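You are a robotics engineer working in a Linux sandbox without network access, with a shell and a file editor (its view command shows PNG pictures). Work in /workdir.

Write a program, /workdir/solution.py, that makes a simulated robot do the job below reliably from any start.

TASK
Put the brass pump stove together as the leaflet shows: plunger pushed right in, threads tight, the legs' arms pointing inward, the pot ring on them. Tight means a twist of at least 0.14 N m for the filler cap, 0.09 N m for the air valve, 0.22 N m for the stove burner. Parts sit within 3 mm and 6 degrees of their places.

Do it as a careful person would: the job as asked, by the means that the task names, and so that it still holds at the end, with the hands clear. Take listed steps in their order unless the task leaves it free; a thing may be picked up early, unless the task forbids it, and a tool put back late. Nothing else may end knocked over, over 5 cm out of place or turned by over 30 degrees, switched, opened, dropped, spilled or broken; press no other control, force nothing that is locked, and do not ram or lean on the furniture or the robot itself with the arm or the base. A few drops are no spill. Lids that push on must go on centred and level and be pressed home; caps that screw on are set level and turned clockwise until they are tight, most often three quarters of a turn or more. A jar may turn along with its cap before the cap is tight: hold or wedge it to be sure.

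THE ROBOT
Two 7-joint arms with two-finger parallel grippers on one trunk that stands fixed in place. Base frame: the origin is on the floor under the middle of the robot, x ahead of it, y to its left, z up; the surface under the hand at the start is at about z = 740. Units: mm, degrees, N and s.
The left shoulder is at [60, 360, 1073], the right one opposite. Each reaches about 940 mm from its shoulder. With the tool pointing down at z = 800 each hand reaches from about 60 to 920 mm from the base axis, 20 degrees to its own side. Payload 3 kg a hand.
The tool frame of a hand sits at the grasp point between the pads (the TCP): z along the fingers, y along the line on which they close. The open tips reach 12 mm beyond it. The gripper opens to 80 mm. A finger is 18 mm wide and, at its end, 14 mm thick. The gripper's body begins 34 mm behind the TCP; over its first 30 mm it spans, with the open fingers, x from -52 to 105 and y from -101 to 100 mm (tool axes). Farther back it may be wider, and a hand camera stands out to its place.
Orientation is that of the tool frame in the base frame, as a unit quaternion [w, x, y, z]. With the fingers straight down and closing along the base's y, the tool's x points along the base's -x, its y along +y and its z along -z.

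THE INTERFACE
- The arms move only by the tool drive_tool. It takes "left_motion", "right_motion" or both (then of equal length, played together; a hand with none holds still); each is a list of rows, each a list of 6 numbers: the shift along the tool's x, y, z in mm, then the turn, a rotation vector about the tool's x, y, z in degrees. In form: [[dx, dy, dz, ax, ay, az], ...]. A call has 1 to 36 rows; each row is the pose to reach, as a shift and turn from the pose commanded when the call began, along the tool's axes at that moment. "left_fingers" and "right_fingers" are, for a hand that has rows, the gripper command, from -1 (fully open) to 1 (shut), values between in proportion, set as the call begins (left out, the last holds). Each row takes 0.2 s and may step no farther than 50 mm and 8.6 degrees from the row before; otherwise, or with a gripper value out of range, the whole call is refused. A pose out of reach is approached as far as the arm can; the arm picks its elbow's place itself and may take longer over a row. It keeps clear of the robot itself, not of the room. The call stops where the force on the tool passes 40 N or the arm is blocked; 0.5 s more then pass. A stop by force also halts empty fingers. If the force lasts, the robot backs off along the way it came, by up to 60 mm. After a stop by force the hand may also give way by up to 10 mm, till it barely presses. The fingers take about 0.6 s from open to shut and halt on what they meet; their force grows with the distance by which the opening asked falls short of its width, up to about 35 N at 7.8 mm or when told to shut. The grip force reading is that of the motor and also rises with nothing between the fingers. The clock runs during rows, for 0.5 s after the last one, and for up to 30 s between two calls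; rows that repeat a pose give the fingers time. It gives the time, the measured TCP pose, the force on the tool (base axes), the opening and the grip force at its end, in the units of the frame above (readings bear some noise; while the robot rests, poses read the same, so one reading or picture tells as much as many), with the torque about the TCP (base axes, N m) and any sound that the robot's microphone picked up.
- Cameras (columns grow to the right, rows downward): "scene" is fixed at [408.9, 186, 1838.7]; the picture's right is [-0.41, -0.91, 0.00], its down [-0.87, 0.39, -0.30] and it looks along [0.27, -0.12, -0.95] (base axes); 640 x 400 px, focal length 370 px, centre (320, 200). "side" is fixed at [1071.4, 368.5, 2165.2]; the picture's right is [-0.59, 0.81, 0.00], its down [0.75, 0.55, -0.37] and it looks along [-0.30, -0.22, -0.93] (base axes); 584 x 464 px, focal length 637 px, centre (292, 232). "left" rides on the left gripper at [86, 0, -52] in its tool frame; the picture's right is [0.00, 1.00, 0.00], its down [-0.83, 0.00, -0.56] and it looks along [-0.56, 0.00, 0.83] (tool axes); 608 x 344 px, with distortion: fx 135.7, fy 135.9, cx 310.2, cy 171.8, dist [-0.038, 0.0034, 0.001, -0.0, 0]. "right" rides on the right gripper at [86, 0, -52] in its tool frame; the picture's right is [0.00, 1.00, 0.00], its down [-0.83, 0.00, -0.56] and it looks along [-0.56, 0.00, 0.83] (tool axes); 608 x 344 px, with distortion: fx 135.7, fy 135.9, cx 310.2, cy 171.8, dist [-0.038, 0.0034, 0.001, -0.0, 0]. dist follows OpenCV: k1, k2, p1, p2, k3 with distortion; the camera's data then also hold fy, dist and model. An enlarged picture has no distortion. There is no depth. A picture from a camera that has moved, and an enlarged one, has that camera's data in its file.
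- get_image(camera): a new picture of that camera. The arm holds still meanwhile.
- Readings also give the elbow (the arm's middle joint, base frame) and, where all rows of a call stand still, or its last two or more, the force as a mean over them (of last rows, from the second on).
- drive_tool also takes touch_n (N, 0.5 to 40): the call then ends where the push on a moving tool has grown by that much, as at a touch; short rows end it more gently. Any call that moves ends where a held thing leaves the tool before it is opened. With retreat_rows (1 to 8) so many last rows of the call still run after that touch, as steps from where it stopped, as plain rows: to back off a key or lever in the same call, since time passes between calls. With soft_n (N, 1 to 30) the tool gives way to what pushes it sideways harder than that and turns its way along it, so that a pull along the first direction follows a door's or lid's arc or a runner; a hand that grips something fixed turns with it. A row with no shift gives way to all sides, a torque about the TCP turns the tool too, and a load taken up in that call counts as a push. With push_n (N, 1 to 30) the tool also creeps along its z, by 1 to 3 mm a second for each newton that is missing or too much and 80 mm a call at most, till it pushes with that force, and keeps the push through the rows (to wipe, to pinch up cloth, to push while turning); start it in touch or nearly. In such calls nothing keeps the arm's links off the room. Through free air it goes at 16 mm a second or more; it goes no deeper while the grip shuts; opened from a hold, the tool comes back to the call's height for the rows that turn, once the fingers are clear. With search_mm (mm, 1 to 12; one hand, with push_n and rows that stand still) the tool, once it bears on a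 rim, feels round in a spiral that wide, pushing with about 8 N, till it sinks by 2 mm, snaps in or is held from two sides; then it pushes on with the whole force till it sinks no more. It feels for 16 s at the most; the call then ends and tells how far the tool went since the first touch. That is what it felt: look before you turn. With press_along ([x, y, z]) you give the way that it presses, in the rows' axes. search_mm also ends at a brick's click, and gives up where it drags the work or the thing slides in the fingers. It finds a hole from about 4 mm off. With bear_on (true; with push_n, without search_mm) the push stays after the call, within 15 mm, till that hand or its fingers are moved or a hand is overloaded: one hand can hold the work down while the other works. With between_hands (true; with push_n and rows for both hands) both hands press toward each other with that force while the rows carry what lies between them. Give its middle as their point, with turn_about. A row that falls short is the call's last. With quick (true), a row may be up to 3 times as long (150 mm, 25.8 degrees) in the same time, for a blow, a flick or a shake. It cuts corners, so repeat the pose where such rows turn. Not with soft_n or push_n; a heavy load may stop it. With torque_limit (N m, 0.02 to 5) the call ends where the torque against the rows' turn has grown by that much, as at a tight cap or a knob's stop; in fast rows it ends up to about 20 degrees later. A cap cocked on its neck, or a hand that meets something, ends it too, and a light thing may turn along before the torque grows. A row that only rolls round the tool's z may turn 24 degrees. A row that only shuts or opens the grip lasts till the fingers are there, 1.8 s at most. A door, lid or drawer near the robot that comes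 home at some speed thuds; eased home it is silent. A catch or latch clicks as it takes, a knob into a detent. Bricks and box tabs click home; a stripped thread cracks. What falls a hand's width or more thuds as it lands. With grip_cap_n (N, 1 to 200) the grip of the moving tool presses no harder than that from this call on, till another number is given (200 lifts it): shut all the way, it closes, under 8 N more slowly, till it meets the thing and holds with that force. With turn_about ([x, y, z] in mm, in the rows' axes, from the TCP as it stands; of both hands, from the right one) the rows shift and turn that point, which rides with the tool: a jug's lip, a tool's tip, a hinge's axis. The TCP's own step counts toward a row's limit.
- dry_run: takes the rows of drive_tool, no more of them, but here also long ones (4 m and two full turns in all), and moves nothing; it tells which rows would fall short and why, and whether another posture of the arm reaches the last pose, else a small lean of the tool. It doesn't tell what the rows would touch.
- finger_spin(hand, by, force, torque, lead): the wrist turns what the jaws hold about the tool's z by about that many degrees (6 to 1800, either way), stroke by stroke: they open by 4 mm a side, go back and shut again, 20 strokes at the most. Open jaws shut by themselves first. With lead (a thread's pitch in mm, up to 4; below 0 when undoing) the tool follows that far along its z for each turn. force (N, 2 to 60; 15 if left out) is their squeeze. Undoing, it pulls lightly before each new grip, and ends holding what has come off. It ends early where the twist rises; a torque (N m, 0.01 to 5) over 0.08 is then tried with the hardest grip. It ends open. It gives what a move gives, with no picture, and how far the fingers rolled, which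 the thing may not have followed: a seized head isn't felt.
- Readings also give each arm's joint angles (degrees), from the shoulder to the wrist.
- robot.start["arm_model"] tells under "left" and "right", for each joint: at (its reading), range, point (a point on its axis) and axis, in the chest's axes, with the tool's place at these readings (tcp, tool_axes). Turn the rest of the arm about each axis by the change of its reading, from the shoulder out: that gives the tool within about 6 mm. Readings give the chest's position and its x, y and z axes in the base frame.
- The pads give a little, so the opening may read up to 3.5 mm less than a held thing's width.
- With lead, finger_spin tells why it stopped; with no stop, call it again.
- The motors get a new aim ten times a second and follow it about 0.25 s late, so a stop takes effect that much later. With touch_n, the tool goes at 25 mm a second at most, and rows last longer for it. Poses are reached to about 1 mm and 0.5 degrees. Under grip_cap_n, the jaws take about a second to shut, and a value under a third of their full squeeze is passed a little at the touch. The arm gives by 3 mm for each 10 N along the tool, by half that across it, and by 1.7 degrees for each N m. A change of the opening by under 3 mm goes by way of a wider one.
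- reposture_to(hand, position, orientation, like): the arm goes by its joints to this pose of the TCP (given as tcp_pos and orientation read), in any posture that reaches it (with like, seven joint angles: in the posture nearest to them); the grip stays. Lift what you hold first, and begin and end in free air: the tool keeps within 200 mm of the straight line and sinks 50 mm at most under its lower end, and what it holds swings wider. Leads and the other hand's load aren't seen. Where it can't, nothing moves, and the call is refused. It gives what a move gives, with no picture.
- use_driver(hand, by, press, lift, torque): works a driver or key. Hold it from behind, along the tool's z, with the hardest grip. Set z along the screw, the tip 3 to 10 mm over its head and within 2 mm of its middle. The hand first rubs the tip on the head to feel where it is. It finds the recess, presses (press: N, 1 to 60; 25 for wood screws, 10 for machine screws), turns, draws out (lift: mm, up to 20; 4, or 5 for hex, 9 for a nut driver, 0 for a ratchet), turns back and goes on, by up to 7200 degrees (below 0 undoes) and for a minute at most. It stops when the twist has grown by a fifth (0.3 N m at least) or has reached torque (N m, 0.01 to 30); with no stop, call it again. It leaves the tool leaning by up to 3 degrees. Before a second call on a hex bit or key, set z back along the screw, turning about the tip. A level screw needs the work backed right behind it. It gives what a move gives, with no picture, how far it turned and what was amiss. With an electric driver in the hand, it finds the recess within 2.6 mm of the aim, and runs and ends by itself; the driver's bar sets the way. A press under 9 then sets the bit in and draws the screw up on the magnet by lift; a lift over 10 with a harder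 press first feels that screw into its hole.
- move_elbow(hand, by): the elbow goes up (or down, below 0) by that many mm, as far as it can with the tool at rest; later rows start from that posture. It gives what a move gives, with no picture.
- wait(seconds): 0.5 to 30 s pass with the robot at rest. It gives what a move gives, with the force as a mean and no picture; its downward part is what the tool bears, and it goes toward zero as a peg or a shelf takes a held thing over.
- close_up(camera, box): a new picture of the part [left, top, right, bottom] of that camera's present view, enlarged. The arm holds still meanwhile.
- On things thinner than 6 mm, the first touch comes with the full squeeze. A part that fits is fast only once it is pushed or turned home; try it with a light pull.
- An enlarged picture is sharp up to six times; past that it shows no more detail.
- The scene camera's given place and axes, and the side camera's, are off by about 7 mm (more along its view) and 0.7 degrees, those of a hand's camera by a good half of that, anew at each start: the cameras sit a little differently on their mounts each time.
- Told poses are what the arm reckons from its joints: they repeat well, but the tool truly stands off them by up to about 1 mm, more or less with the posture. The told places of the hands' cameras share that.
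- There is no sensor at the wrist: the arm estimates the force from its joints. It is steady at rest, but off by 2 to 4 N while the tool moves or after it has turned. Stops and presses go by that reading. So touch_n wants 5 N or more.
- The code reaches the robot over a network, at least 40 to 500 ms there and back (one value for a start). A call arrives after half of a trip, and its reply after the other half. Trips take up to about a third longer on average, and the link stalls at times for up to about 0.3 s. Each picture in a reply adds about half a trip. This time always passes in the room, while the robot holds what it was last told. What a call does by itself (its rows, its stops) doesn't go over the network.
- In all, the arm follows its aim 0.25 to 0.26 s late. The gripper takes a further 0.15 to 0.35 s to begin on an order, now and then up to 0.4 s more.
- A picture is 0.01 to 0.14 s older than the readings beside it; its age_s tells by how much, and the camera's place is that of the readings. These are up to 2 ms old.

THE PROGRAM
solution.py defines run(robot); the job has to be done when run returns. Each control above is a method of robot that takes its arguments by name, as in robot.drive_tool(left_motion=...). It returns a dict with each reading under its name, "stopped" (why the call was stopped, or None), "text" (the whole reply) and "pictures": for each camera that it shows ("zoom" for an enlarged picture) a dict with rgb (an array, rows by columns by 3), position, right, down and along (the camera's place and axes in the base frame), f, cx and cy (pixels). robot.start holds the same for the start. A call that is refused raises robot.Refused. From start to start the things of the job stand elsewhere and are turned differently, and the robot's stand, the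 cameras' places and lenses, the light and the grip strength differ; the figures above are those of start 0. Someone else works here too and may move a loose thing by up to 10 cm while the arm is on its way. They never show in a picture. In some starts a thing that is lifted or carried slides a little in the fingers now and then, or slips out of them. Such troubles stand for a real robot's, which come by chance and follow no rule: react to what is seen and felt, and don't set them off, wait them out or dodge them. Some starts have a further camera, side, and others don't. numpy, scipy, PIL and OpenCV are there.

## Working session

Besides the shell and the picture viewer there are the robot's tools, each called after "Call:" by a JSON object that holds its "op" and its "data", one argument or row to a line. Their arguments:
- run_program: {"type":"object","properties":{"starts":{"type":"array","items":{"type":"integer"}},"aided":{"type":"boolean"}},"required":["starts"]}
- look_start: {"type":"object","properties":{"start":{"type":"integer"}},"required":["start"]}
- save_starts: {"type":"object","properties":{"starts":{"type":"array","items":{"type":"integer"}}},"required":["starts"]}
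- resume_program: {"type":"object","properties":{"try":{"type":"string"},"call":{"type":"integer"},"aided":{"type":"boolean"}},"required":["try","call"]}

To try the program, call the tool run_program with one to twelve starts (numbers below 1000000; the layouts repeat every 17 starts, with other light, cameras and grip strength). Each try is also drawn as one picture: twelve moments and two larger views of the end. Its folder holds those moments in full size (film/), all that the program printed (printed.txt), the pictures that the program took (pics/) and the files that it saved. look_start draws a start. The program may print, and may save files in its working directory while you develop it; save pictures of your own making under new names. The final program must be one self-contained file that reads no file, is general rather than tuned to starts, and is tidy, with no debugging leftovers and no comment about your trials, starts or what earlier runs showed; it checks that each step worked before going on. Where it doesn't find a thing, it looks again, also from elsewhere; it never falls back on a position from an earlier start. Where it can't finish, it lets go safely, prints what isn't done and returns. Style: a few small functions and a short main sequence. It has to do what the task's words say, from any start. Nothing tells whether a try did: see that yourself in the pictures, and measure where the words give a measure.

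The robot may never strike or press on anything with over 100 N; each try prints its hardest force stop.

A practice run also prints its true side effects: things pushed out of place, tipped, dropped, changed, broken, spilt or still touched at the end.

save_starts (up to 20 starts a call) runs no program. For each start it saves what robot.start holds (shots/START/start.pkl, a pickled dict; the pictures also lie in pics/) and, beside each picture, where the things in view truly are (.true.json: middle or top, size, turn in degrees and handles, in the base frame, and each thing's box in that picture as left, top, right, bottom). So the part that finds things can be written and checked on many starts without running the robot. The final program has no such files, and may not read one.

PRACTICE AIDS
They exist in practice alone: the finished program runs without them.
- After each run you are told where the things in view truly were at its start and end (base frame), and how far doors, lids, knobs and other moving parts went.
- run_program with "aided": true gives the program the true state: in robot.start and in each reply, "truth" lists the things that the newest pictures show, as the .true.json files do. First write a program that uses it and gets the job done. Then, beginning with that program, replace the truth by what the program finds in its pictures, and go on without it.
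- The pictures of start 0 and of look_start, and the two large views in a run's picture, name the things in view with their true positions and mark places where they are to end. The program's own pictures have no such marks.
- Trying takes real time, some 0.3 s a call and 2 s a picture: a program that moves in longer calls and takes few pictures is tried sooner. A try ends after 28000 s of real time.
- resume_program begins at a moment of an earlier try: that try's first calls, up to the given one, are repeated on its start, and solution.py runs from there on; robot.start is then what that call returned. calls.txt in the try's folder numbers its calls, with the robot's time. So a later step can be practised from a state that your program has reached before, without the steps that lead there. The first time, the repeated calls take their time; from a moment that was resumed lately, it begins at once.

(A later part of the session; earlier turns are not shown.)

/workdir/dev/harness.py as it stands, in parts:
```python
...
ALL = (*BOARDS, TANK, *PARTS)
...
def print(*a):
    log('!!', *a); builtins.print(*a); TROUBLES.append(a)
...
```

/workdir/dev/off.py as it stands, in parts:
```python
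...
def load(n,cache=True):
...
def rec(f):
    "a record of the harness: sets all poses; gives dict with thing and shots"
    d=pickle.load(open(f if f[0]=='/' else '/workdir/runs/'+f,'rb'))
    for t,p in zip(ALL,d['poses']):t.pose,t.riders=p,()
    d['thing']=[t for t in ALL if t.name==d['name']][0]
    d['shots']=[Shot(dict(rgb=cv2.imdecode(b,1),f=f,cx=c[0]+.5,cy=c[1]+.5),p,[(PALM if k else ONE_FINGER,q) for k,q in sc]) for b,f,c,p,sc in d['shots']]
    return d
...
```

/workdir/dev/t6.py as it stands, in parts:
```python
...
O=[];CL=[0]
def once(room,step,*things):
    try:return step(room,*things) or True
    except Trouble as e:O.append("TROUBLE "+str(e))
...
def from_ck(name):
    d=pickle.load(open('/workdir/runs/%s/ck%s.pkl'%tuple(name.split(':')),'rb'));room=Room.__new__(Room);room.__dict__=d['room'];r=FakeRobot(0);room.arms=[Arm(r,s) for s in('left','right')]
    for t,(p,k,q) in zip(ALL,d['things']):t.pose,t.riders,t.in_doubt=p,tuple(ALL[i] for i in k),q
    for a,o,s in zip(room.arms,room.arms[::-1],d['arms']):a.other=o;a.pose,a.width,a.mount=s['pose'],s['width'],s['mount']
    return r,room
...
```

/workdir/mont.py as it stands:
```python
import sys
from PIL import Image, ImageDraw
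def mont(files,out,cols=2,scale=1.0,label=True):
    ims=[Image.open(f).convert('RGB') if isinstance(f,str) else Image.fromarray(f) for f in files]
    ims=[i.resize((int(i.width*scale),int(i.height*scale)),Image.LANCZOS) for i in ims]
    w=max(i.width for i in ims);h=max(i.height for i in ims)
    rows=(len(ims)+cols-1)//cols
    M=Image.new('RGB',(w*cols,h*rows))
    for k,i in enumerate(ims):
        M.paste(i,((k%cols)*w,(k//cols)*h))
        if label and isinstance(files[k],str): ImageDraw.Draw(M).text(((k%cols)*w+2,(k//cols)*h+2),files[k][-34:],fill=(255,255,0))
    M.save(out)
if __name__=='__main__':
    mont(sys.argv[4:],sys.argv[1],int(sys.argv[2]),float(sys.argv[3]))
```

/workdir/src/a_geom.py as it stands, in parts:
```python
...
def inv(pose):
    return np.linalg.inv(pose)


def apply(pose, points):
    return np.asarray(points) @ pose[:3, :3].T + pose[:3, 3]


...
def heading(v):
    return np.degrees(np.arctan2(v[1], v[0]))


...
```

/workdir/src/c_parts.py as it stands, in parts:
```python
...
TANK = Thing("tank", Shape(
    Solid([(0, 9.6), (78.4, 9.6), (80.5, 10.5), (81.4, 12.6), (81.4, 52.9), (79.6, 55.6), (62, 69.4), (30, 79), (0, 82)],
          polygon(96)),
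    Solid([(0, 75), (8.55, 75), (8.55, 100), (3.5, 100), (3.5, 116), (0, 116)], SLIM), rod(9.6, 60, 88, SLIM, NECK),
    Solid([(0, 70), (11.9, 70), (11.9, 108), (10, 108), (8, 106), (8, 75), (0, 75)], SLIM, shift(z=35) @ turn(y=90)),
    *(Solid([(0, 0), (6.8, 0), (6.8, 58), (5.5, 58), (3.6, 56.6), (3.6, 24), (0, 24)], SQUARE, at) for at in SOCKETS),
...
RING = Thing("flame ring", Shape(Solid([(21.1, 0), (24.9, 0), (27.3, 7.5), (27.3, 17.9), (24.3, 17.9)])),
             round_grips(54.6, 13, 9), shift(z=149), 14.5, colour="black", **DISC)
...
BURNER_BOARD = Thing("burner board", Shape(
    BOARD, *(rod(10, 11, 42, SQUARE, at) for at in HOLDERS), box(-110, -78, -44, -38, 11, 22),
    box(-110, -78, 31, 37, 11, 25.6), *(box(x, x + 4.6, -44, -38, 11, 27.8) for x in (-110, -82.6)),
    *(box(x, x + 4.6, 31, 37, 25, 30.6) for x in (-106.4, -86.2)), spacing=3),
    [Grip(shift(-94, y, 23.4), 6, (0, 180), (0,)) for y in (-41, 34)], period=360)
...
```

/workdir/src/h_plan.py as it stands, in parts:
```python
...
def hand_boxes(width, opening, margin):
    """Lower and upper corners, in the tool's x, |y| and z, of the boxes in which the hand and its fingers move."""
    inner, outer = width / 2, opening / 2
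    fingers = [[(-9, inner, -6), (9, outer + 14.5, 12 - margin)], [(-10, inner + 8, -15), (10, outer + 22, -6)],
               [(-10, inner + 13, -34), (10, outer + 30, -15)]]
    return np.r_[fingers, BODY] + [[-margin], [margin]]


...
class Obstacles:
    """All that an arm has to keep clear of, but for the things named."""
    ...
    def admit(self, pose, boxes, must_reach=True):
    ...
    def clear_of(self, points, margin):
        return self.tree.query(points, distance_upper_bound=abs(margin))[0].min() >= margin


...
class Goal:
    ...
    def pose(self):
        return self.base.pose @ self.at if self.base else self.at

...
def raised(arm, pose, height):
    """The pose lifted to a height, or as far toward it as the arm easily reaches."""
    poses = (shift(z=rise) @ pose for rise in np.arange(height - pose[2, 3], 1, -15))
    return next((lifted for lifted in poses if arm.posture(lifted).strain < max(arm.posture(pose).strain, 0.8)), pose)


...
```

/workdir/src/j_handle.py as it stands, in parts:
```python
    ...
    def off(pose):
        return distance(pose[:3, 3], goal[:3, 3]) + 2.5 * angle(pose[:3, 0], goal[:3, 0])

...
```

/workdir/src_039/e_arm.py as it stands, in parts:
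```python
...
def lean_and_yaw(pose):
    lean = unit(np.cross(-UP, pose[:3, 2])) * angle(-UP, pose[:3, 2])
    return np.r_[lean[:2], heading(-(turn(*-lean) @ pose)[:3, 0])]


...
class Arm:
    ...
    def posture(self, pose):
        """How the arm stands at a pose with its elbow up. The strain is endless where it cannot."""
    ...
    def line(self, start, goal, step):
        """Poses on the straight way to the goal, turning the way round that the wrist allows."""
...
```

```bash
cd /workdir; python dev/lg.py '040_start61' | cut -c1-300 | head -60; python dev/lg.py '040_start52' | cut -c1-400 | head -14
```

```text
== 040_start61
#89 130s PLACE_TANK TANK; take tank L^0
#102 159s CAP; take cap L^0
  #111 sight_load cap sh 0.57/0.59 d [-0.2 -0.7 -2.3] [0.5 1. 0] ERR[0.9 0.4 -0.4] tilt 1/0; low3.8; seat[4.1 0.4 0.5]; T26; T45; T13; T25; seat[-0.6 0.4 0.3]
#191 281s VALVE; take valve L^0; SOUND heard: thud; DROP valve 7 14 [669.8 63.1 885.8]
  #214 inspect valve False sh 0.77/0.75/0.75 [670.7 62.6 753.8] tilt0 yaw-14 d0 ERR[15.7 -48.4 8.8] tilt 0/104 yaw7.3; take tank R^0; take burner L^0; low-0.1; take valve L^2
  #273 !! Trouble: the fingers missed the valve.; take valve L^1; low0.1; take valve R^1
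  #313 sight tank sh 0.40/0.39 d [2.5 -2.5 0] [0 0 -0.2] ERR[3.5 -1.6 0] tilt 0/0 yaw-0.3; low8.1
  #317 stop stopped in row 3 (right hand): it sank and bears again, or is held from two
  #317 search ['the right tool went since the first touch: [0.9, -5.3, -8.0]']
  #321 sight tank sh 0.47/0.47 d [-2. 2.3 0] [0 0 0.9] ERR[1.6 0.7 0] tilt 0/0 yaw0.6
  #322 check_seat valve sh 0.20/0.18 d [0 0 0] [0 0 0] ERR[-2.7 20 26.1] tilt 0/91 yaw-0.4
  #322 !! Trouble: the valve is not where it was thought to be.; take valve R^8; low5.1
  #349 stop stopped in row 3 (right hand): it sank and bears again, or is held from two
  #349 search ['the right tool went since the first touch: [-1.3, 0.0, -2.5]']; seat[4.5 1.4 0.3]; T50; seat[1.2 0.1 0.4]
#411 743s PLACE_TANK TANK; take tank L^0; take tank L^0; take tank L^0
#453 835s PLUNGER; take plunger R^0; low65.8
  #467 stop stopped in row 3 (right hand): it sank and bears again, or is held from two
  #467 search ['the right tool went since the first touch: [0.1, 66.3, 0.5]']; seat[-0.5 0.2 0.5]
#472 876s DISH; take dish L^0
  #481 sight_load dish sh 0.67/0.68 d [0.4 0.7 -2.6] [0.2 0.1 0] ERR[0 0.4 -0.7] tilt 0/0; low-0.3; seat[-0.2 0.4 0.4]
#489 909s BURNER; take burner L^0; low4.9; seat[4.7 0.1 0.2]; T20; T44; T66; T82; seat[-0.3 0.2 0.3]
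#569 1039s RING; take ring R^0
  #576 stop stopped in row 8 (right hand): the held thing left the tool; the commanded; take ring R^0; low-0.1; seat[0.5 0.2 0.1]
#603 1105s SPREADER; take spreader R^6; take spreader R^6; low-0.5; seat[0 0.7 0.3]
#636 1163s LEG 1; take leg 1 R^8; DROP leg 1 4 12 [785.4 -127.5 989.1]
  #657 inspect leg 1 False sh 0.76/0.76/0.76 [787.8 -127.2 826.] tilt1 yaw-18 d0 ERR[50.7 16.1 70.7] tilt 1/75 yaw-8.1; take leg 1 R^6; take leg 1 L^96
  #742 sight_load leg 1 sh 0.42/0.64 d [-4.9 2.7 0] [2.3 3.5 -0.1] ERR[2.7 -1.2 -2.] tilt 4/5 yaw-0.2; low33.1
  #747 stop stopped in row 3 (left hand): it sank and bears again, or is held from two
  #747 search ['the left tool went since the first touch: [3.1, -3.5, -34.0]']
  #752 check_seat leg 1 sh 0.71/0.44 d [-0.7 -1.1 0.6] [-1.9 0.4 -0.3] ERR[4.9 -4.1 -0.4] tilt 2/1 yaw-0.3; seat[-0.4 7.5 1.7]
  #752 !! Trouble: the leg 1 sits 7.5 mm and 2 degrees off its place.
#764 1457s LEG 2; take leg 2 R^8; low-0.2
  #780 check_seat leg 2 sh 0.59/0.75 d [2.3 0 0.1] [0.4 -1.1 -0.1] ERR[2.7 0.7 0.2] tilt 1/0 yaw-0.1; seat[-0.1 4.3 1.3]
#780 1492s LEG 3; take leg 3 R^8; DROP leg 3 12 36 [746.2 -241.8 988.2]
  #801 inspect leg 3 False sh 0.21/0.20/0.20 [750.7 -250.4 836.7] tilt8 yaw86 d0 ERR[91.9 -22.5 89.6] tilt 8/90 yaw26.5
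  #820 inspect leg 3 True sh 0.69/0.69/0.68 [670.3 -231.8 755.8] tilt90 yaw59 d10 ERR[1.5 -0.7 2.9] tilt 90/90 yaw0.3; take leg 3 R^7
  #823 sight leg 3 sh 0.48/0.48 d [-0.6 -0.2 0] [0 0 0.2] ERR[1. -0.9 2.9] tilt 90/90 yaw0.4; take leg 3 L^90
  #830 !! Trouble: the robot refused: row 1 steps farther than a row can; nothing moved.; take leg 3 L^90
  #844 !! Trouble: the robot refused: row 1 steps farther than a row can; nothing moved.; put_away leg 3
  #847 !! Trouble: there is no free way for the right arm.; take leg 3 L^90
  #858 !! Trouble: the robot refused: row 1 steps farther than a row can; nothing moved.; take leg 3 L^90
  #871 !! Trouble: the robot refused: row 1 steps farther than a row can; nothing moved.; put_away leg 3
  #874 !! Trouble: there is no free way for the right arm.; GAVE UP leg 3
#874 1747s PLACE_TANK TANK
#879 1758s POT RING; take pot ring L^15; put_away pot ring; DROP pot ring 3 15 [744.3 440.1 871.3]; put_away leg 3
  #892 !! Trouble: there is no free way for the right arm.; put_away leg 3
  #892 !! Trouble: there is no free way for the right arm.; put_away leg 3
  #892 !! Trouble: there is no free way for the right arm.; put_away leg 3
  #892 !! Trouble: there is no free way for the right arm.; put_away leg 3
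  #892 !! Trouble: there is no free way for the right arm.; put_away leg 3
  #892 !! Trouble: there is no free way for the right arm.; GAVE UP pot ring; put_away leg 3; put_away leg 3; put_away leg 3; put_away leg 3
#892 1796s END CPU820 REAL2978
== 040_start52
#89 145s PLACE_TANK TANK; take tank L^0; take tank L^0
#116 201s CAP; take cap L^0; low4.1; seat[4.1 0.1 0.5]; T11; T26; T46; T20; seat[-0.4 0.1 0.3]
#204 322s VALVE; take valve L^0; DROP valve 8 18 [651.2 215.8 875.4]
  #225 inspect valve False sh 0.50/0.33/0.32 [650.6 214.9 753.7] tilt0 yaw-22 d0 ERR[-23.4 -48.1 8.7] tilt 0/104 yaw20.6; nudge valve [674.3 262.6 745.2]
  #253 inspect valve False sh 0.24/0.12/0.12 [709.4 200.6 744.7] tilt102 yaw137 d0 ERR[34.4 -62.4 -0.3] tilt 102/104 yaw-0.2; nudged True; nudge valve [674.6 262.8 745.5]
  #281 inspect valve False sh 0.16/0.15/0.15 [710.1 200.7 745.4] tilt103 yaw-43 d0 ERR[35.1 -62.3 0.4] tilt 103/104 yaw-0.3; nudged True; nudge valve [674.6 262.7 745.9]
  #309 inspect valve False sh 0.23/0.22/0.22 [709.2 199.3 745.1] tilt103 yaw-43 d0 ERR[34.2 -63.7 0.1] tilt 103/104 yaw-0.4
  #328 inspect valve True sh 0.69/0.66/0.66 [674.7 262.9 745.7] tilt101 yaw-43 d2 ERR[-0.3 -0.1 0.7] tilt 101/104 yaw-0.4; nudged True; nudge valve [674.7 262.9 745.7]
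  #337 inspect valve False sh 0.18/0.18/0.17 [710.8 199.9 745.4] tilt101 yaw-43 d0 ERR[35.8 -63.1 0.4] tilt 101/104 yaw-0.4
  #356 inspect valve True sh 0.68/0.67/0.65 [674.8 263.1 745.4] tilt101 yaw-43 d2 ERR[-0.2 0.1 0.4] tilt 101/104 yaw-0.3; nudged True; nudge valve [674.8 263.1 745.4]
  #365 inspect valve False sh 0.24/0.23/0.23 [711.2 201.8 744.2] tilt101 yaw-43 d0 ERR[36.2 -61.2 -0.8] tilt 101/104 yaw-0.1
  #384 inspect valve True sh 0.68/0.66/0.65 [675. 262.9 745.4] tilt101 yaw136 d2 ERR[0 -0.1 0.4] tilt 101/104 yaw-0.6; nudged True; nudge valve [675. 262.9 745.4]
  #393 inspect valve False sh 0.58/0.23/0.23 [710.4 200.6 744.3] tilt101 yaw136 d0 ERR[35.4 -62.4 -0.7] tilt 101/104 yaw-0.8; nudged True; nudge valve [675. 263. 745.6]
```

```bash
cd /workdir; python dev/lg.py '040_start52' 240 256 -a | cut -c1-250; grep -E "^2(4[3-9]|5[0-2]) " runs/040_start52/trace.txt | cut -c1-110; echo; grep -E "^8(2[4-9]|30) " runs/040_start61/trace.txt | cut -c1-220; cat dev/off.py; sed -n 826,831p runs/040_start61/calls.txt | cut -c1-300
```

```text
== 040_start52
  #244 inspect valve True sh 0.71/0.66/0.66 [674.3 262.6 745.2] tilt102 yaw137 d2 ERR[0.3 -0.4 0.2] tilt 102/104 yaw-0.2
  #244 nudge valve [674.3 262.6 745.2]
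  #253 inspect valve False sh 0.24/0.12/0.12 [709.4 200.6 744.7] tilt102 yaw137 d0 ERR[34.4 -62.4 -0.3] tilt 102/104 yaw-0.2
243 drive_tool [751 342 851] [-2 40  4 93 -4 47  4] [ 327  365 1261] [ 571 -350 1120] [  6  -8  -5 121  -1  68
245 drive_tool [751 342 851] [-2 40  4 93 -4 47  4] [ 327  364 1261] [ 571 -351 1120] [  6  -8  -5 121  -1  68
246 drive_tool [655 296 811] [  7  32  -1 116   0  32  36] [ 294  333 1299] [ 571 -351 1120] [  6  -8  -5 121 
247 drive_tool [694 227 765] [ 11  44   1 103  -1  34  42] [ 332  305 1245] [ 571 -351 1120] [  6  -8  -5 121 
248 drive_tool [694 227 810] [ 11  38   1 104  -1  38  42] [ 315  309 1271] [ 571 -351 1120] [  6  -8  -5 121 
249 drive_tool [694 228 810] [ 11  38   1 104  -1  38  42] [ 315  308 1270] [ 571 -350 1120] [  6  -8  -5 121 
250 drive_tool [786 281 851] [ 2 47  6 81 -5 52  9] [ 347  344 1228] [ 571 -350 1120] [  6  -8  -5 121  -1  68
252 drive_tool [786 120 851] [14 55  6 66 -6 59 21] [ 354  276 1187] [ 570 -351 1120] [  6  -8  -5 121  -1  68

824 drive_tool [ 570  350 1120] [ 44 -11 -40 121  -8  68   7] [  97  398 1395] [ 700 -253  768] [ 14  42  -5 106  18  28  25] [ 328 -300 1250]
825 drive_tool [ 570  350 1120] [ 44 -11 -40 121  -8  68   7] [  97  398 1395] [ 700 -252  767] [ 14  43  -5 106  18  29  26] [ 328 -299 1250]
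826 drive_tool [ 570  350 1120] [ 44 -11 -40 121  -8  68   7] [  97  398 1395] [ 700 -252  812] [ 15  37  -6 107  17  32  27] [ 310 -302 1275]
827 drive_tool [ 570  350 1120] [ 44 -11 -40 121  -8  68   7] [  97  398 1395] [ 641  -52 1022] [ 15  22  14  97  -6  62 -58] [ 240 -289 1336]
828 drive_tool [ 570  350 1120] [ 44 -11 -40 121  -8  68   7] [  97  398 1395] [ 641  -52 1022] [ 15  22  14  97  -6  62 -58] [ 240 -289 1336]
829 drive_tool [ 588  -48 1328] [ 23  29  48  57 -70 108 -70] [ 223  224 1321] [ 641  -52 1022] [ 15  22  14  97  -6  62 -58] [ 240 -289 1336]
# offline helpers on recorded surveys
import sys,glob,pickle,time,json;sys.path.insert(0,'/workdir/dev');sys.path.insert(0,'/workdir')
from mont import mont
for f in sorted(glob.glob('/workdir/src/*.py')):exec(compile(open(f).read(),f,'exec'))
np.set_printoptions(suppress=True,linewidth=200,precision=2)
STARTS=(0,2,3,4,5,7,8,9,11,12,14,16)
class FakeRobot:
    def __init__(s,n):s.start=pickle.load(open(f'/workdir/shots/{n}/start.pkl','rb'))
def load(n,cache=True):
    L=pickle.load(open(f'/workdir/runs/020_start{n}/log.pkl','rb'));r=FakeRobot(n);A={s:Arm(r,s) for s in('left','right')};V=[];F={};truth={}
    for p in L:
        a=A[p['side']];a.pose,a.width=p['tool'],p['width']
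        if p['tag']=='fing':F[a]=p;continue
        V.append((a,Shot(p,a.pose@MOUNT,a.screens())));V[-1][1].tag=p['tag']
        for t in p.get('truth') or []:truth[t['name'],tuple(t['centre'])]=t
    for f in glob.glob(f'/workdir/shots/{n}/pics/*.true.json'):
        j=json.load(open(f))
        for t in (j if isinstance(j,list) else j['things']):truth[t['name'],tuple(t['centre'])]=t
    fn=f'/workdir/runs/020_start{n}/mounts.pkl'
    if cache:
        M=pickle.load(open(fn,'rb'))
        for a,s in V:s.pose=s.pose@inv(MOUNT)@M[a.side]
    else:
        calibrate(V,F);pickle.dump({s:a.mount for s,a in A.items()},open(fn,'wb'))
    return A,[s for _,s in V],list(truth.values())
def draw(shot,items,s=1,flip=True,gam=.7):
    im=cv2.resize((255*(shot.rgb/255)**gam).astype('u1'),None,fx=s,fy=s,interpolation=cv2.INTER_CUBIC)
    for k,(sh,T) in enumerate(items):
        pts,px,n,d,w=shot.trace(sh,T,items[:k]+items[k+1:])
        if len(px)==0:continue
        _,m=shot.nearest_edges(px,n,d,max(.9,.4*shot.scale(apply(T,sh.middle))))
        for u,q in zip(px,m):
            x,y=np.round((u+.5)*s-.5).astype(int);im[y,x]=(0,255,0) if q>.4 else (255,0,255)
    return im[::-1,::-1].copy() if flip else im
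NAME={'brass stove tank':TANK,'pump plunger':PLUNGER,'spirit dish':DISH,'flame ring':RING,'flame spreader':SPREADER,'pot ring':POT_RING,'filler cap':CAP,'air valve':VALVE,'stove burner':BURNER,'burner board':BURNER_BOARD,'grate board':GRATE_BOARD,'stove leg':LEGS[0]}
def centre(th,P=None):return apply(th.pose if P is None else P,(th.shape.low+th.shape.high)/2)
def tpose(t):
    th=NAME[t['name']];R=turn(z=t['yaw']+90*(th in BOARDS))
    if th is PLUNGER:R=R@turn(x=-90)
    elif th in LEGS:R=R@turn(y=-2)
    elif t['tilt']==180:R=R@turn(x=180)
    return shift(*t['centre'])@R@shift(*-centre(th,EYE))
ALL=(*BOARDS,TANK,*PARTS)
def rec(f):
    "a record of the harness: sets all poses; gives dict with thing and shots"
    d=pickle.load(open(f if f[0]=='/' else '/workdir/runs/'+f,'rb'))
    for t,p in zip(ALL,d['poses']):t.pose,t.riders=p,()
    d['thing']=[t for t in ALL if t.name==d['name']][0]
    d['shots']=[Shot(dict(rgb=cv2.imdecode(b,1),f=f,cx=c[0]+.5,cy=c[1]+.5),p,[(PALM if k else ONE_FINGER,q) for k,q in sc]) for b,f,c,p,sc in d['shots']]
    return d
def recs(pat,name=None,tag=None):
    for f in sorted(glob.glob(f'/workdir/runs/{pat}/s[0-9]*.pkl')):
        d=pickle.load(open(f,'rb'))
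        if name in(None,d['name']) and tag in(None,d['tag']):yield dict(rec(f),file=f[14:])
def unpack(L):return [Shot(dict(rgb=cv2.imdecode(b,1),f=f,cx=c[0]+.5,cy=c[1]+.5),p,[(PALM if k else ONE_FINGER,q) for k,q in sc]) for b,f,c,p,sc in L]
TN={v:k for k,v in NAME.items()};TN.update({l:'stove leg' for l in LEGS})
def room_of(run):
    f=max(glob.glob(f'/workdir/runs/{run}/ck*.pkl'),key=lambda f:int(f.split('ck')[-1][:-4]));d=pickle.load(open(f,'rb'))
    room=Room.__new__(Room);room.__dict__=d['room'];room.arms=[Arm.__new__(Arm),Arm.__new__(Arm)]
    for a,o,s in zip(room.arms,room.arms[::-1],d['arms']):a.__dict__=dict(s,robot=None,other=o,load=None);a.pose=a.home
    return room
def drop(key,wide=True):
    "key like 35/1"
    s,k=key.split('/');d=rec(f'039_start{s}/d{k}.pkl');th=d['thing']
    if wide:d['wide']=unpack(d['wide'])
    ts=[t for t in d['truth'] if t['name']==TN[th]];d['t']=max(ts,key=lambda t:t['tilt']) if ts else None
    d['room']=room_of(f'039_start{s}');d['key']=key
    for j in range(int(k)+1):
        if (g:=GT.get(f'{s}/{j}')) is not None:[t for t in ALL if t.name==g[0]][0].pose=g[1]
    return d
DROPS=sorted(f.split('start')[1].replace('d','')[:-4] for f in glob.glob('/workdir/runs/039_*/d?.pkl'))
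import os
GT=pickle.load(open('/workdir/runs/gt.pkl','rb')) if os.path.exists('/workdir/runs/gt.pkl') else {}
def perr(th,P,Q):
    "largest distance of the shape at P from the shape at Q"
    return cKDTree(apply(Q,th.shape.skin)).query(apply(P,th.shape.skin))[0].max()
826 1605.0 s drive_tool
827 1613.1 s drive_tool
828 1614.7 s drive_tool
829 1624.2 s drive_tool
830 1625.5 s drive_tool
831 1627.7 s drive_tool
```

```bash
cd /workdir; cat src/g_find.py
```

```text
# ---------------------------------------------------------------- finding things

TABLE, CELL = 740.0, 4
CELLS = grid(np.arange(480, 1240, CELL), np.arange(-900, 1000, CELL), [TABLE])[:, :, 0]


def known(*without):
    return [thing for thing in THINGS if thing.pose is not None and thing not in without]


def as_screens(things):
    return [(thing.shape, thing.pose) for thing in things]


def screens_near(thing, pose):
    """The things that may hide some of a thing at that pose."""
    return as_screens(other for other in known(thing, *BOARDS) if distance(other.middle, apply(pose, thing.shape.middle))
                      < 2 * other.shape.radius + thing.shape.radius + 30)


def floor_under(points):
    """The height of the table or the board under each point."""
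    heights = np.full(len(points), TABLE)
    for board in known(TANK, *PARTS):
        heights[BOARD.contains(apply(inv(board.pose), points) * [1, 1, 0] + UP)] = TABLE + 12
    return heights


def fallen(thing):
    """The pose of a thing, let straight down onto what lies under it."""
    return shift(z=(floor_under(thing.points) - thing.points[:, 2]).max()) @ thing.pose


class Room:
    """The arms, the table's top, told by its colour, the walls at its ends and the clutter at its back."""

    def __init__(self, arms, shots):
        self.arms, self.bare, self.board_home = arms, np.zeros(CELLS.shape[:2], bool), None
        for shot in shots:
            green, framed = cv2.blur(shot.tints(CELLS)[0], (3, 3)), shot.frames(shot.project(CELLS))
            self.bare |= ndimage.binary_opening(framed & (green > np.percentile(green[framed], 90) - 0.12), iterations=2)
        self.top = ndimage.binary_fill_holes(ndimage.binary_closing(self.bare, np.ones((3, 3)), iterations=12))
        self.walls = np.percentile(CELLS[self.top][:, 1], [0.5, 99.5]) + [-12, 12]
        feet = thin(CELLS[self.top & ~np.roll(self.top, -1, 0) & (CELLS[..., 0] > 930)], 10)
        self.clutter = (feet[:, None] + np.outer(range(0, 280, 10), [0.33, 0, 1])).reshape(-1, 3)
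        self.inward = ndimage.distance_transform_edt(self.top) * CELL

    def from_edge(self, points):
        """How far the points lie inside the table's free top."""
        return ndimage.map_coordinates(self.inward, ((points - CELLS[0, 0]) / CELL).T[:2], order=1)


def peaks(score, size):
    """The cells where a score is above zero and higher than all round, the highest first."""
    high = (score == ndimage.maximum_filter(score, size)) & (score > 0)
    return CELLS[high][np.argsort(-score[high])]


def mark(mask, pixels, radius):
    for pixel in pixels[np.abs(pixels).max(1) < 2000].astype(int).tolist():
        cv2.circle(mask, pixel, round(radius), 1, -1)


def unexplained(shot):
    """A copy of the shot that lacks the thin edges along the outlines of the known things."""
    rest, explained = copy(shot), np.zeros(shot.size[::-1], np.uint8)
    for thing in known():
        mark(explained, shot.trace(thing.shape, thing.pose)[1], 3.5)
    rest.crests, rest.fields = shot.crests * (explained == 0)[..., None], {}
    return rest


def busy_spots(shots, room):
    """Places beside the known things where the shots agree on edges of all directions."""
    points, total, count = CELLS + 16 * UP, 0, 0
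    for shot in shots:
        hidden = np.zeros(shot.size[::-1], np.uint8)
        for shape, pose in shot.screens + as_screens(known(*BOARDS)):
            skin = apply(pose, shape.skin)
            mark(hidden, shot.project(skin), 3.5 * shot.scale(skin.mean(0)))
        strength = np.linalg.norm(shot.crests, axis=2) * (hidden == 0)
        busy = (cv2.GaussianBlur(strength ** 4, (0, 0), shot.focal / 36) - np.linalg.norm(
            cv2.GaussianBlur(shot.crests * strength[..., None] ** 3, (0, 0), shot.focal / 36), axis=2))
        pixels = shot.project(points)
        seen = shot.frames(pixels, 12) * (1 - sample(hidden, pixels))
        total, count = total + seen * np.sqrt(sample(busy, pixels).clip(0)), count + seen
    score = total / (count + 0.7) * room.top * (points[..., 0] < 1020)
    return [spot for spot in peaks(score - 0.08, 9) if room.from_edge([spot + [40, 0, 0]]) > 0]


def nearest_shots(shots, point, count):
    framing = [shot for shot in shots if shot.frames(shot.project(point), 20)]
    return sorted(framing, key=lambda shot: distance(shot.eye, point))[:count]


def outline_spots(thing, shots):
    """The two places on the whole table where the outline of a large, round thing fits best."""
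    fits = []
    for x, y in product((640, 750, 860), range(-480, 481, 120)):
        tile = shift(x, y, TABLE + 12 * (thing is POT_RING))
        rough = sweep(thing.shape, tile, nearest_shots(shots, tile[:3, 3], 4), 65, 5).pose
        fits.append(refine(thing.shape, rough, nearest_shots(shots, rough[:3, 3], 4), FREE, (7, 4, 2)))
    return [fit.pose[:3, 3] for fit in sorted(fits, key=lambda fit: -fit.share * min(fit.length, 600))[:2]]


def resting_poses(thing, spot, tilt, spin=0):
    """The ways in which a thing may lie at a spot with that tilt."""
    span = 360 if tilt % 180 else thing.period
    lying = turn(x=tilt) @ turn(z=spin) @ shift(*-thing.shape.middle)
    lowest = apply(lying, thing.shape.skin)[:, 2].min()
    yaws = np.linspace(0, span, int(span / thing.shape.stride) + 1, endpoint=False)
    floors = set(floor_under(spot + 25 * np.c_[SQUARE, np.zeros(4)])) | ({TABLE + 22} if thing is POT_RING else set())
    return [shift(*spot[:2], floor - lowest) @ turn(z=yaw) @ lying for yaw, floor in product(yaws, floors)]


def plausible(thing, pose, shots):
    """Whether a thing at that pose is above the table, not where another is, and of the right colour."""
    middle, points = apply(pose, thing.shape.middle), apply(pose, thing.shape.skin)
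    taken = any(distance(middle[:2], other.middle[:2]) < 0.6 * min(thing.shape.radius, other.shape.radius)
                for other in known(thing, *TANK.riders) if other in SMALL_PARTS)
    sunk = sum(other.shape.holds(apply(inv(other.pose), points + 2 * UP)).mean() for other in known(thing, *thing.riders))
    if points[:, 2].min() < TABLE - 5 or thing in SMALL_PARTS and (taken or sunk > 0.2):
        return False
    _, yellow, light = np.median([shot.tints(points[None]) for shot in shots], axis=(0, 2, 3))
    return {"brass": yellow > 0.55, "steel": yellow < 0.9, "black": light < -0.55}.get(thing.colour, True)


def best_fits(thing, poses, shots, reach, step, count=3):
    """Fits of the thing that start from the most promising shifts of the poses."""
    def around(pose, most):
        return nearest_shots(shots, apply(pose, thing.shape.middle), most)

    fits, rough = [], [sweep(thing.shape, pose, around(pose, 3), reach, step) for pose in poses]
    for start in sorted(rough, key=lambda fit: -fit.share)[:count]:
        near, screens = around(start.pose, 5), screens_near(thing, start.pose)
        fit = refine(thing.shape, start.pose, near, FREE, np.geomspace(1.5 * step, 0.45, 8), screens)
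        if fit.length > 2 * thing.shape.radius and plausible(thing, fit.pose, near):
            fits.append(fit)
    return fits


def respun_fits(thing, fits, shots):
    """The fits, and the best of them spun about the thing's axis or turned end for end where that fits well."""
    if not (fits and thing.period and thing in PARTS):
        return fits
    shape, pose = thing.shape, max(fits, key=lambda fit: fit.merit).pose
    rough = [sweep(shape, pose @ about(shape.middle, end) @ turn(z=spin), shots, shape.radius / 2, 1.5, axes=pose[None, :3, 2])
             for end, spin in product((EYE, FLIP), np.arange(0, thing.period, shape.stride / 4))]
    return fits + best_fits(thing, [fit.pose for fit in sorted(rough, key=lambda fit: -fit.merit)[:6]], shots, 0, 1.5, 6)


def tumbled_fits(thing, spot, shots, reach):
    """Fits of a thing that lies anyhow near a spot: one shot tells how it is turned, the others how high it is."""
    shape, views, poses, starts = thing.shape, nearest_shots(shots, spot, 4), [], []
    step = 2 + shape.radius / 30
    for tilt, spin in product(np.arange(1, 180, 0.8 * shape.stride), range(0, thing.period or 1, 180)):
        lying = turn(x=tilt) @ turn(z=spin) @ shift(*-shape.middle)
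        place = shift(*spot[:2], max(spot[2], TABLE + 6 - apply(lying, shape.shell)[:, 2].min()))
        yaws = np.linspace(0, 360, int(450 * np.sin(np.radians(tilt)) / shape.stride) + 1, endpoint=False)
        poses += [place @ turn(z=yaw) @ lying for yaw in yaws]
    for view in views[:2]:
        rough = [sweep(shape, pose, [view], reach, step) for pose in poses]
        for fit in sorted(rough, key=lambda fit: -fit.promise)[:12 + len(poses) // 20]:
            ray = unit(view.eye - apply(fit.pose, [shape.middle]))
            starts.append(sweep(shape, fit.pose, views, 45 * (len(views) > 1), step, axes=ray).pose)
    return respun_fits(thing, best_fits(thing, starts, shots, 2 * step, step, 24), views)


def candidates(room, thing, shots, hints):
    """Where wide shots seem to show the thing, the likeliest first. It may also lie high up, at one of the hints."""
    shots = [unexplained(shot) for shot in shots]
    busy, fits = busy_spots(shots, room), []
    if thing in (TANK, POT_RING, *BOARDS):
        spots, reach, step = outline_spots(thing, shots), 20, 4
    else:
        spots, reach, step = busy[:12], thing.shape.radius + 6, max(2.2, thing.shape.radius / 20)
    for tilt in thing.tilts + thing.leanings:
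        if all(fit.share < 0.48 for fit in fits):
            fits += best_fits(thing, [p for spot in spots for p in resting_poses(thing, spot, tilt)], shots, reach, step)
    for spot in busy[:4] + hints if thing in PARTS else ():
        if all(fit.share < 0.48 for fit in fits):
            fits += tumbled_fits(thing, spot, shots, thing.shape.radius + 6)
    return sorted(fits, key=lambda fit: -fit.promise)


def settled(thing, pose):
    """The pose set level on what lies under it, if it is nearly so."""
    axis = pose[:3, 2] * np.sign(pose[2, 2])
    level = about(apply(pose, thing.shape.middle), turn(*unit(cross(axis, UP)) * angle(axis, UP))) @ pose
    points = apply(level, thing.shape.skin)
    drop = min(points[:, 2].min() - np.unique(floor_under(points)) if thing not in BOARDS else [level[2, 3] - TABLE], key=abs)
    nearly = np.radians(angle(axis, UP)) < 0.02 + 1.6 / thing.shape.radius and abs(drop) < 3
    return shift(z=-drop) @ level if nearly else pose


def find_boards(room, shots):
    """The boards are the two broadest things on the table, and are told apart by which way round they fit better."""
    def fit_at(board, spot):
        fits = best_fits(board, resting_poses(board, spot, 0), shots, 32, 4)
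        return max(fits, key=lambda fit: fit.share, default=Fit(None, 0, 0))

    spots = peaks(ndimage.gaussian_filter(ndimage.distance_transform_edt(room.top & ~room.bare), 5), 50)[:2]
    ways = [list(map(fit_at, BOARDS, order)) for order in (spots, spots[::-1])]
    for board, fit in zip(BOARDS, max(ways, key=lambda fits: sum(fit.share for fit in fits))):
        board.pose, board.in_doubt = (settled(board, fit.pose), False) if fit.share > 0.25 else (None, True)
```

```bash
cd /workdir; cat src/a_geom.py; cat dev/u12.py; cat dev/t6.py | head -80; grep -E "^8(29|30|31|32) " runs/040_start61/trace.txt | cut -c1-220; grep -E "^6(5[5-9]|6[0-3]) " runs/040_start57/trace.txt | cut -c80-220;
```

```text
"""Puts the brass pump stove together in the leaflet's order.

Things are found by fitting the outlines of their shapes to the edges in the pictures.
Poses are 4 x 4 matrices in the base frame; units are mm, degrees, N and N m.
"""
from contextlib import suppress
from copy import copy
from dataclasses import dataclass, replace
from functools import cached_property
from itertools import combinations, product, takewhile

import cv2
import numpy as np
from scipy import ndimage
from scipy.linalg import block_diag
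from scipy.optimize import least_squares
from scipy.spatial import cKDTree
from scipy.spatial.transform import Rotation

# ---------------------------------------------------------------- geometry

EYE, AXES, UP = np.eye(4), np.eye(3), np.array([0.0, 0.0, 1.0])


def unit(v):
    return v / (np.linalg.norm(v, axis=-1, keepdims=True) + 1e-12)


def shift(x=0.0, y=0.0, z=0.0):
    pose = np.eye(4)
    pose[:3, 3] = x, y, z
    return pose


def turn(x=0.0, y=0.0, z=0.0):
    pose = np.eye(4)
    pose[:3, :3] = cv2.Rodrigues(np.radians([x, y, z]))[0]
    return pose


def inv(pose):
    return np.linalg.inv(pose)


def apply(pose, points):
    return np.asarray(points) @ pose[:3, :3].T + pose[:3, 3]


def as_row(pose):
    return np.r_[pose[:3, 3], Rotation.from_matrix(pose[:3, :3]).as_rotvec(degrees=True)]


def as_pose(row):
    return shift(*row[:3]) @ turn(*row[3:])


def about(point, motion):
    return shift(*point) @ motion @ shift(*-np.asarray(point))


def angle(a, b):
    return np.degrees(np.arccos(np.clip(np.dot(a, b), -1, 1)))


def distance(a, b):
    return np.linalg.norm(np.subtract(a, b), axis=-1)


def heading(v):
    return np.degrees(np.arctan2(v[1], v[0]))


def grid(*axes):
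    return np.stack(np.meshgrid(*axes, indexing="ij"), -1)


def thin(points, pitch):
    """The first of the points in each cube of that size."""
    return points[np.unique(np.round(points / pitch) @ [1e8, 1e4, 1], return_index=True)[1]]


def cross(a, b):
    return np.array([a[1] * b[2] - a[2] * b[1], a[2] * b[0] - a[0] * b[2], a[0] * b[1] - a[1] * b[0]])


def wrap(degrees):
    return (degrees + 180) % 360 - 180


# offline planner on the dropped poses: u12.py PARITY DIGITS|keys
import sys;ARGS=sys.argv[1:]
from t6 import *
def state(key):
    d=drop(key,False);th=d['thing'];G=th.pose;run='039_start'+key.split('/')[0]
    if G is None:return None,None
    ck=max(int(f.split('ck')[-1][:-4]) for f in glob.glob(f'/workdir/runs/{run}/ck*.pkl'));tank=TANK.pose
    r,room=from_ck(f'{run}:{ck}');th.pose=settled(th,G);TANK.pose=tank
    if th.points[:,2].min()<738:th.pose=fallen(th)
    for a in room.arms:a.pose=a.home
    TANK.riders=tuple(PARTS[:PARTS.index(th)])
    for p in TANK.riders:p.pose=TANK.pose@p.seat
    for t in ALL:t.misses=()
    return room,th
if __name__=='__main__':
  keys=[k for k in DROPS if k[-1] in ARGS[1]] if '/' not in ARGS[1] else ARGS[1:]
  for key in keys[int(ARGS[0])::2] if ARGS[0]!='a' else keys:
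    room,th=state(key)
    if not room:continue
    O.clear();t0=time.time();tilt=angle(th.pose[:3,2],UP)
    once(room,fit_part,th)
    print(key[-1],key,'%d'%tilt,'cpu%d'%(time.time()-t0),' '.join(O).replace(' >','>').replace('> ',' ').replace('TROUBLE no hand can get at the','NOGRASP')[:170],flush=True)
# offline: whole job with a perfect kinematic robot and no vision
from off import *
import off
def fake_drive(s,rows,**o):
    rows=np.array(rows,float);d=np.diff(np.r_[np.zeros((1,6)),rows],axis=0)
    assert len(rows)<=36 and np.linalg.norm(d[:,:3],axis=1).max()<=50,rows
    R=Rotation.from_rotvec(np.r_[np.zeros((1,3)),rows[:,3:]],degrees=True);m=np.degrees((R[:-1].inv()*R[1:]).magnitude()).max()
    assert m<=(8.6 if np.abs(rows[:,3:5]).max()>0 else 24),m
    CL[0]+=.2*len(rows)+.8;s.note_pose(s.pose@as_pose(rows[-1]+[0,0,0,0,0,0]))
    if sys._getframe(2).f_code.co_name=='lower':s.note_pose(s.pose@s.hold@shift(*3*np.array(sys._getframe(2).f_locals["goal"].axis))@inv(s.hold))
    return False
def fake_fingers(s,opening,force=200):
    L=sys._getframe(1).f_locals;CL[0]+=1.5
    s.width=min(opening,80) or ((L.get('grasp') or L['part'].grips[0]).width if 'path' not in L else 0)
def fake_roll(s,deg,lead=0,**o):
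    r=real_roll(s,deg,lead,**o);return r
real_roll=Arm.roll;Arm.drive,Arm.set_fingers,Arm.roll=fake_drive,fake_fingers,fake_roll;Arm.shoot=lambda s,*a:type('S',(),dict(eye=(s.pose@MOUNT)[:3,3],pose=s.pose@MOUNT))
off.is_tight=lambda p,t:p.thread.to_go<-10;Arm.raise_elbow=lambda s:0
off.track=lambda *a,**k:None
def fake_inspect(room,thing):
    arm=min(room.arms,key=lambda arm:distance(arm.shoulder,thing.middle));arm.open_wide()
    for pose in viewpoints(room,arm,thing):travel(room,arm,pose)
    thing.in_doubt=False;thing.move_to(settled(thing,thing.pose));return True
off.inspect=fake_inspect
def wrapf(name,show):
    f=getattr(off,name)
    def g(*a,**k):
        r=f(*a,**k);O.append(show(r,*a));return r
    setattr(off,name,g)
short=lambda t:t.name.split()[-1][:4] if t is not POT_RING else 'pot'
lean=lambda a:('^%d'%angle(a.pose[:3,2],-UP))*int(angle(a.pose[:3,2],-UP)>4)
wrapf('take',lambda r,room,t,g:'%s:%s%s%s'%(short(t),g.arm.side[0].upper(),lean(g.arm),'!'*int(g.opening<g.width+10)))
wrapf('carry',lambda r,room,a,goals:'>'+lean(a)+('(%d,%d,%d)'%(*r.pose[:2,3],heading(r.pose[:3,0])))*int(r.pose[2,3]<760 and a.load not in LEGS))
wrapf('drag_board',lambda r,room,p:'(%d,%d)'%tuple(p[:2,3]))
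wrapf('nudge',lambda r,room,t:'nudge%s'%(t.middle[:2].round() if r else '-'))
O=[];CL=[0]
def once(room,step,*things):
    try:return step(room,*things) or True
    except Trouble as e:O.append("TROUBLE "+str(e))
off.persist=once
def from_ck(name):
    d=pickle.load(open('/workdir/runs/%s/ck%s.pkl'%tuple(name.split(':')),'rb'));room=Room.__new__(Room);room.__dict__=d['room'];r=FakeRobot(0);room.arms=[Arm(r,s) for s in('left','right')]
    for t,(p,k,q) in zip(ALL,d['things']):t.pose,t.riders,t.in_doubt=p,tuple(ALL[i] for i in k),q
    for a,o,s in zip(room.arms,room.arms[::-1],d['arms']):a.other=o;a.pose,a.width,a.mount=s['pose'],s['width'],s['mount']
    return r,room
def setup(n):
    if ':' in str(n):return from_ck(n)
    n=int(n)
    r=FakeRobot(n);arms=[Arm(r,s) for s in('left','right')];arms[0].other,arms[1].other=arms[::-1]
    for a in arms:a.pose=a.home
    like={1:3,15:3,6:0,10:0,13:0}.get(n,n);P,R=pickle.load(open(f'/workdir/runs/020_start{like}/found.pkl','rb'));room=Room.__new__(Room);room.__dict__=dict(R,board_home=None,walls=R['walls']+[-12,12]);room.arms=arms
    for t in (*BOARDS,TANK,*PARTS):t.pose,t.riders=P.get(t.name),()
    T={}
    for f in glob.glob(f'/workdir/shots/{n}/pics/*.true.json'):
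        j=json.load(open(f))
        for t in (j if isinstance(j,list) else j['things']):T[t['name']]=t
    for k,t in T.items():
        th=NAME.get(k)
        if th and (like!=n or t['tilt']==180 or th.pose is None or th is VALVE):
            th.pose=tpose(t)
            if t['tilt']==73:th.pose=shift(*t['centre'])@turn(z=100)@turn(x=73)@shift(z=-34)
            th.pose=settled(th,th.pose)
    for t,at in ON_BURNER_BOARD.items():t.pose=BURNER_BOARD.pose@at
    for t in known():t.in_doubt=False
    return r,room
for n in sys.argv[1:] if __name__=='__main__' else []:
    O.clear();CL[0]=0;t0=time.time();r,room=setup(n)
    off.survey=lambda r:(room,[]);off.find_all=lambda room,s:[fake_inspect(room,t) for t in(TANK,POT_RING,RING,DISH,BURNER,SPREADER,CAP,VALVE) if ':' not in n];off.print=lambda *a:0
    try:run(r)
    except Trouble as e:O.append('FATAL '+str(e))
    print(n,'cpu%d sim%d'%(time.time()-t0,CL[0]),' '.join(O).replace(' >','>').replace('> ',' '),flush=True)
829 drive_tool [ 588  -48 1328] [ 23  29  48  57 -70 108 -70] [ 223  224 1321] [ 641  -52 1022] [ 15  22  14  97  -6  62 -58] [ 240 -289 1336]
831 drive_tool [ 588  -48 1328] [ 23  29  47  57 -70 108 -70] [ 223  224 1321] [ 641  -51 1022] [ 15  22  14  97  -6  62 -58] [ 240 -289 1336]
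832 drive_tool [ 564  -70 1358] [ 32  36  51  43 -80 117 -74] [ 219  185 1298] [ 641  -51 1022] [ 15  22  14  97  -6  62 -58] [ 240 -289 1336]
[ 821 -297  949] [ 13  48 -14  64  11  68   0] [ 347 -313 1222]
[ 734 -279  811] [ 10  41  -4  99  12  36 -34] [ 328 -319 1256]
[ 737 -277  767] [  9  47  -3  97  13  33 -35] [ 344 -319 1228]
[ 737 -276  767] [  9  47  -3  97  13  33 -35] [ 344 -318 1229]
[ 737 -276  812] [ 11  42  -5  99  14  36 -35] [ 328 -316 1254]
[ 570 -349 1121] [ 16  -9 -14 121  -2  68   3] [  96 -370 1397]
 1121] [ 16  -9 -14 121  -2  68   3] [  95 -370 1398]
```

```bash
cd /workdir/dev; cat > u16.py <<'EOF'
# offline planner from a record: u16.py RUN/sNNNN.pkl [step]
import sys;ARGS=sys.argv[1:]
from t6 import *
def state(f,name=None):
    run=f.split('/')[0];n=int(f.split('/s')[1][:4])
    ck=max(k for k in(int(f.split('ck')[-1][:-4]) for f in glob.glob(f'/workdir/runs/{run}/ck*.pkl')) if k<=n)
    r,room=from_ck(f'{run}:{ck}');riders=TANK.riders;d=rec(f);TANK.riders=riders
    for a in room.arms:a.pose=a.home
    for t in ALL:t.misses=()
    return room,[t for t in ALL if t.name==name][0] if name else d['thing']
if __name__=='__main__':
  for f in ARGS:
    room,th=state(f);O.clear();t0=time.time()
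    once(room,fit_part,th)
    print(f,th.name,'cpu%d'%(time.time()-t0),' '.join(O).replace(' >','>').replace('> ',' ')[:250],flush=True)
EOF
export OMP_NUM_THREADS=1; (python u16.py 040_start57/s0657.pkl 040_start59/s0587.pkl 040_start61/s0823.pkl & python u16.py 040_start59/s0481.pkl 040_start52/s0244.pkl; wait)
```

```text
040_start57/s0657.pkl leg 1 cpu22 1:R^6 TROUBLE there is no free way for the right arm
040_start59/s0587.pkl leg 1 cpu29 1:R^4 TROUBLE there is no free way for the right arm
040_start61/s0823.pkl leg 3 cpu15 3:R^7 3:L^89 TROUBLE there is no free way for the left arm
040_start59/s0481.pkl flame ring cpu104 nudge- TROUBLE no hand can get at the flame ring
040_start52/s0244.pkl air valve cpu85 nudge[710. 200.] valv:L>(781,236,-90) valv:L>(768,249,0) valv:L>(754,236,90) valv:L>(768,222,180) TROUBLE no hand can get a good hold of the air valve
```

```bash
cd /workdir/dev; cat > u17.py <<'EOF'
import sys;A=sys.argv[1:]
from u16 import *
rr=off.route
def why(ob,arm,pose,margin=0):
    boxes=hand_boxes(arm.width,arm.width,margin);p=arm.posture(pose)
    return ('R' if np.isinf(p.strain) else '')+('' if ob.admit(pose,boxes,False) else 'C')+('L' if arm.load and not ob.clear_of(apply(pose@arm.hold,arm.load.shape.shell),6) else '') or '.'
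def r2(room,arm,goal,step):
    try:return rr(room,arm,goal,step)
    except Trouble:
        ob=Obstacles(room,arm,arm.load)
        print(arm.side,'from',arm.pose[:3,3],lean_and_yaw(arm.pose),arm.posture(arm.pose).roll,arm.posture(arm.pose).strain,'to',goal[:3,3],lean_and_yaw(goal),arm.posture(goal).roll,arm.posture(goal).strain)
        for rise in(0,90,180,270):
            height = min(arm.pose[2, 3], goal[2, 3]) + rise
            first, last = raised(arm, arm.pose, height), raised(arm, goal, height)
            print(rise,first[2,3].round(),last[2,3].round(),*[' '.join(why(ob,arm,p) for p in arm.line(a,b,20))+' |' for a,b in((arm.pose,first),(first,last),(last,goal))])
        raise
off.route=r2
for f in A:
    room,th=state(f);O.clear();once(room,fit_part,th);print(O)
EOF
export OMP_NUM_THREADS=1; (python u17.py 040_start57/s0657.pkl 040_start61/s0823.pkl & python u17.py 040_start59/s0587.pkl ; wait)
```

```text
right from [ 765.83 -149.64  818.38] [ -0.13  -4.48 -21.22] -39.48363963777004 0.002969244511093868 to [912.   156.   957.53] [ 0. -0. -0.] -31.200514603980636 inf
0 818.0 958.0 . | . . . . . . R R R R R R R R R R R R R | R |
90 908.0 958.0 . . . . . | . . . . . R R R R R R R R R R R R R | R |
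180 998.0 958.0 . . . . . . . . . . | . . . . . R R R R R R R R R R R R R | R |
270 1088.0 958.0 . . . . . . . . . . . . . . | . . . . R R R R R R R R R R R R R R R | R |
['1:R^4', 'TROUBLE there is no free way for the right arm']
right from [ 737.2  -275.75  811.68] [ 5.24 -3.27 31.54] 31.529992118451077 0.08104379465691257 to [720.   508.   957.53] [ 0. -0. -0.] -52.75177915429671 inf
0 812.0 958.0 . | . . . C C C C C CL CL CL C C . . . . . . R R R R R R R R R R RC RC RC RC RC RC RC RC RC RC RC | RC |
90 902.0 958.0 . . . . . | . . . . . . . L L L L . . . . . . . . R R R R R R R R R RC RC RC RC RC RC RC RC RC RC RC RC | RC |
180 992.0 958.0 . . . . . . . . . . | . . . . . . . . . . . . . . . . . . R R R R R R R R R RC RC RC RC RC RC RC RC RC RC RC RC RC | RC |
270 1082.0 958.0 . . . . . . . . . . . . . . | . . . . . . . . . . . . . . . . . . R R R R R R R R R RC RC RC RC RC RC RC RC RC RC RC RC RC | RC |
['1:R^6', 'TROUBLE there is no free way for the right arm']
left from [ 635.1  -162.42 1055.  ] [ 60.22 -66.88 132.  ] -157.33307250706753 0.7146542330904744 to [592.05 -52.35 990.42] [  23.76  -41.71 -150.34] -65.666624349296 0.043123097003743095
0 1055.0 990.0 C | C C . . . . . . . . . . . . . . . . | . |
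90 1080.0 1080.0 C C | C C C . . . . . . . . . . . . . . . | . . . . . |
180 1110.0 1170.0 C C C | C C C C C C C C C C C C C . . . . . | . . . . . . . . . . |
270 1110.0 1260.0 C C C | C C C C C C C C C C C C C . . . . . | . . . . . . . . . . . . . . |
['3:R^7', '>', '3:L^89', 'TROUBLE there is no free way for the left arm']
```

```bash
cd /workdir/dev; cat u11.py; python u11.py 040_start59/s0481.pkl; ls ../runs/040_start59/film | head -20; python - <<'EOF'
from off import *
d=rec('040_start59/s0481.pkl')
for t in ALL:print(t.name,t.pose[:3,3].round(),round(heading(t.pose[:3,0])))
print(apply(inv(BURNER_BOARD.pose),RING.middle))
EOF
```

```text
from off import *
fs=[]
for f in sys.argv[1:]:
    d=rec(f);th=d['thing'];P=d['after'];pts=apply(P,th.shape.skin)
    print(f,[t for t in d['truth'] if t['name']==TN[th]][0]['centre'],apply(d['before'],th.shape.middle),plausible(th,P,d['shots']),[(o.name,round(float(o.shape.holds(apply(inv(o.pose),pts+2*UP)).mean()),2)) for o in known(th) if o.shape.holds(apply(inv(o.pose),pts+2*UP)).any()],np.median([s.tints(pts[None]) for s in d['shots']],axis=(0,2,3)),np.median([s.tints(apply(P,th.shape.shell)[None]) for s in d['shots']],axis=(0,2,3)))
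    for s in d['shots']:
        fs.append(f'/tmp/u{len(fs)}.png');cv2.imwrite(fs[-1],draw(s,[(th.shape,P)],1)[...,::-1])
os.system('python /workdir/mont.py /workdir/v/a.png 2 .8 '+' '.join(fs))
040_start59/s0481.pkl [808.0, -246.0, 761.0] [ 809.36 -245.03  760.96] True [] [-0.19  0.33 -1.19] [-0.19  0.35 -1.13]
00_0s.png
01_35s.png
02_91s.png
03_166s.png
04_239s.png
05_334s.png
06_516s.png
07_713s.png
08_947s.png
09_1110s.png
10_1329s.png
11_1489s.png
burner board [ 746. -249.  740.] 0
grate board [748. 367. 740.] -6
tank [692.  13. 740.] -111
filler cap [656.  56. 819.] -54
air valve [656.  57. 834.] -20
pump plunger [678. -22. 775.] -21
spirit dish [692.  13. 841.] 54
burner [692.  13. 844.] 105
flame ring [ 809. -245.  752.] 0
flame spreader [585. -90. 740.] 0
leg 1 [ 851. -229.  752.] 0
leg 2 [ 851. -289.  752.] 1
leg 3 [ 852. -350.  752.] 0
pot ring [794. 362. 762.] 24
[62.95  4.21 20.95]
```

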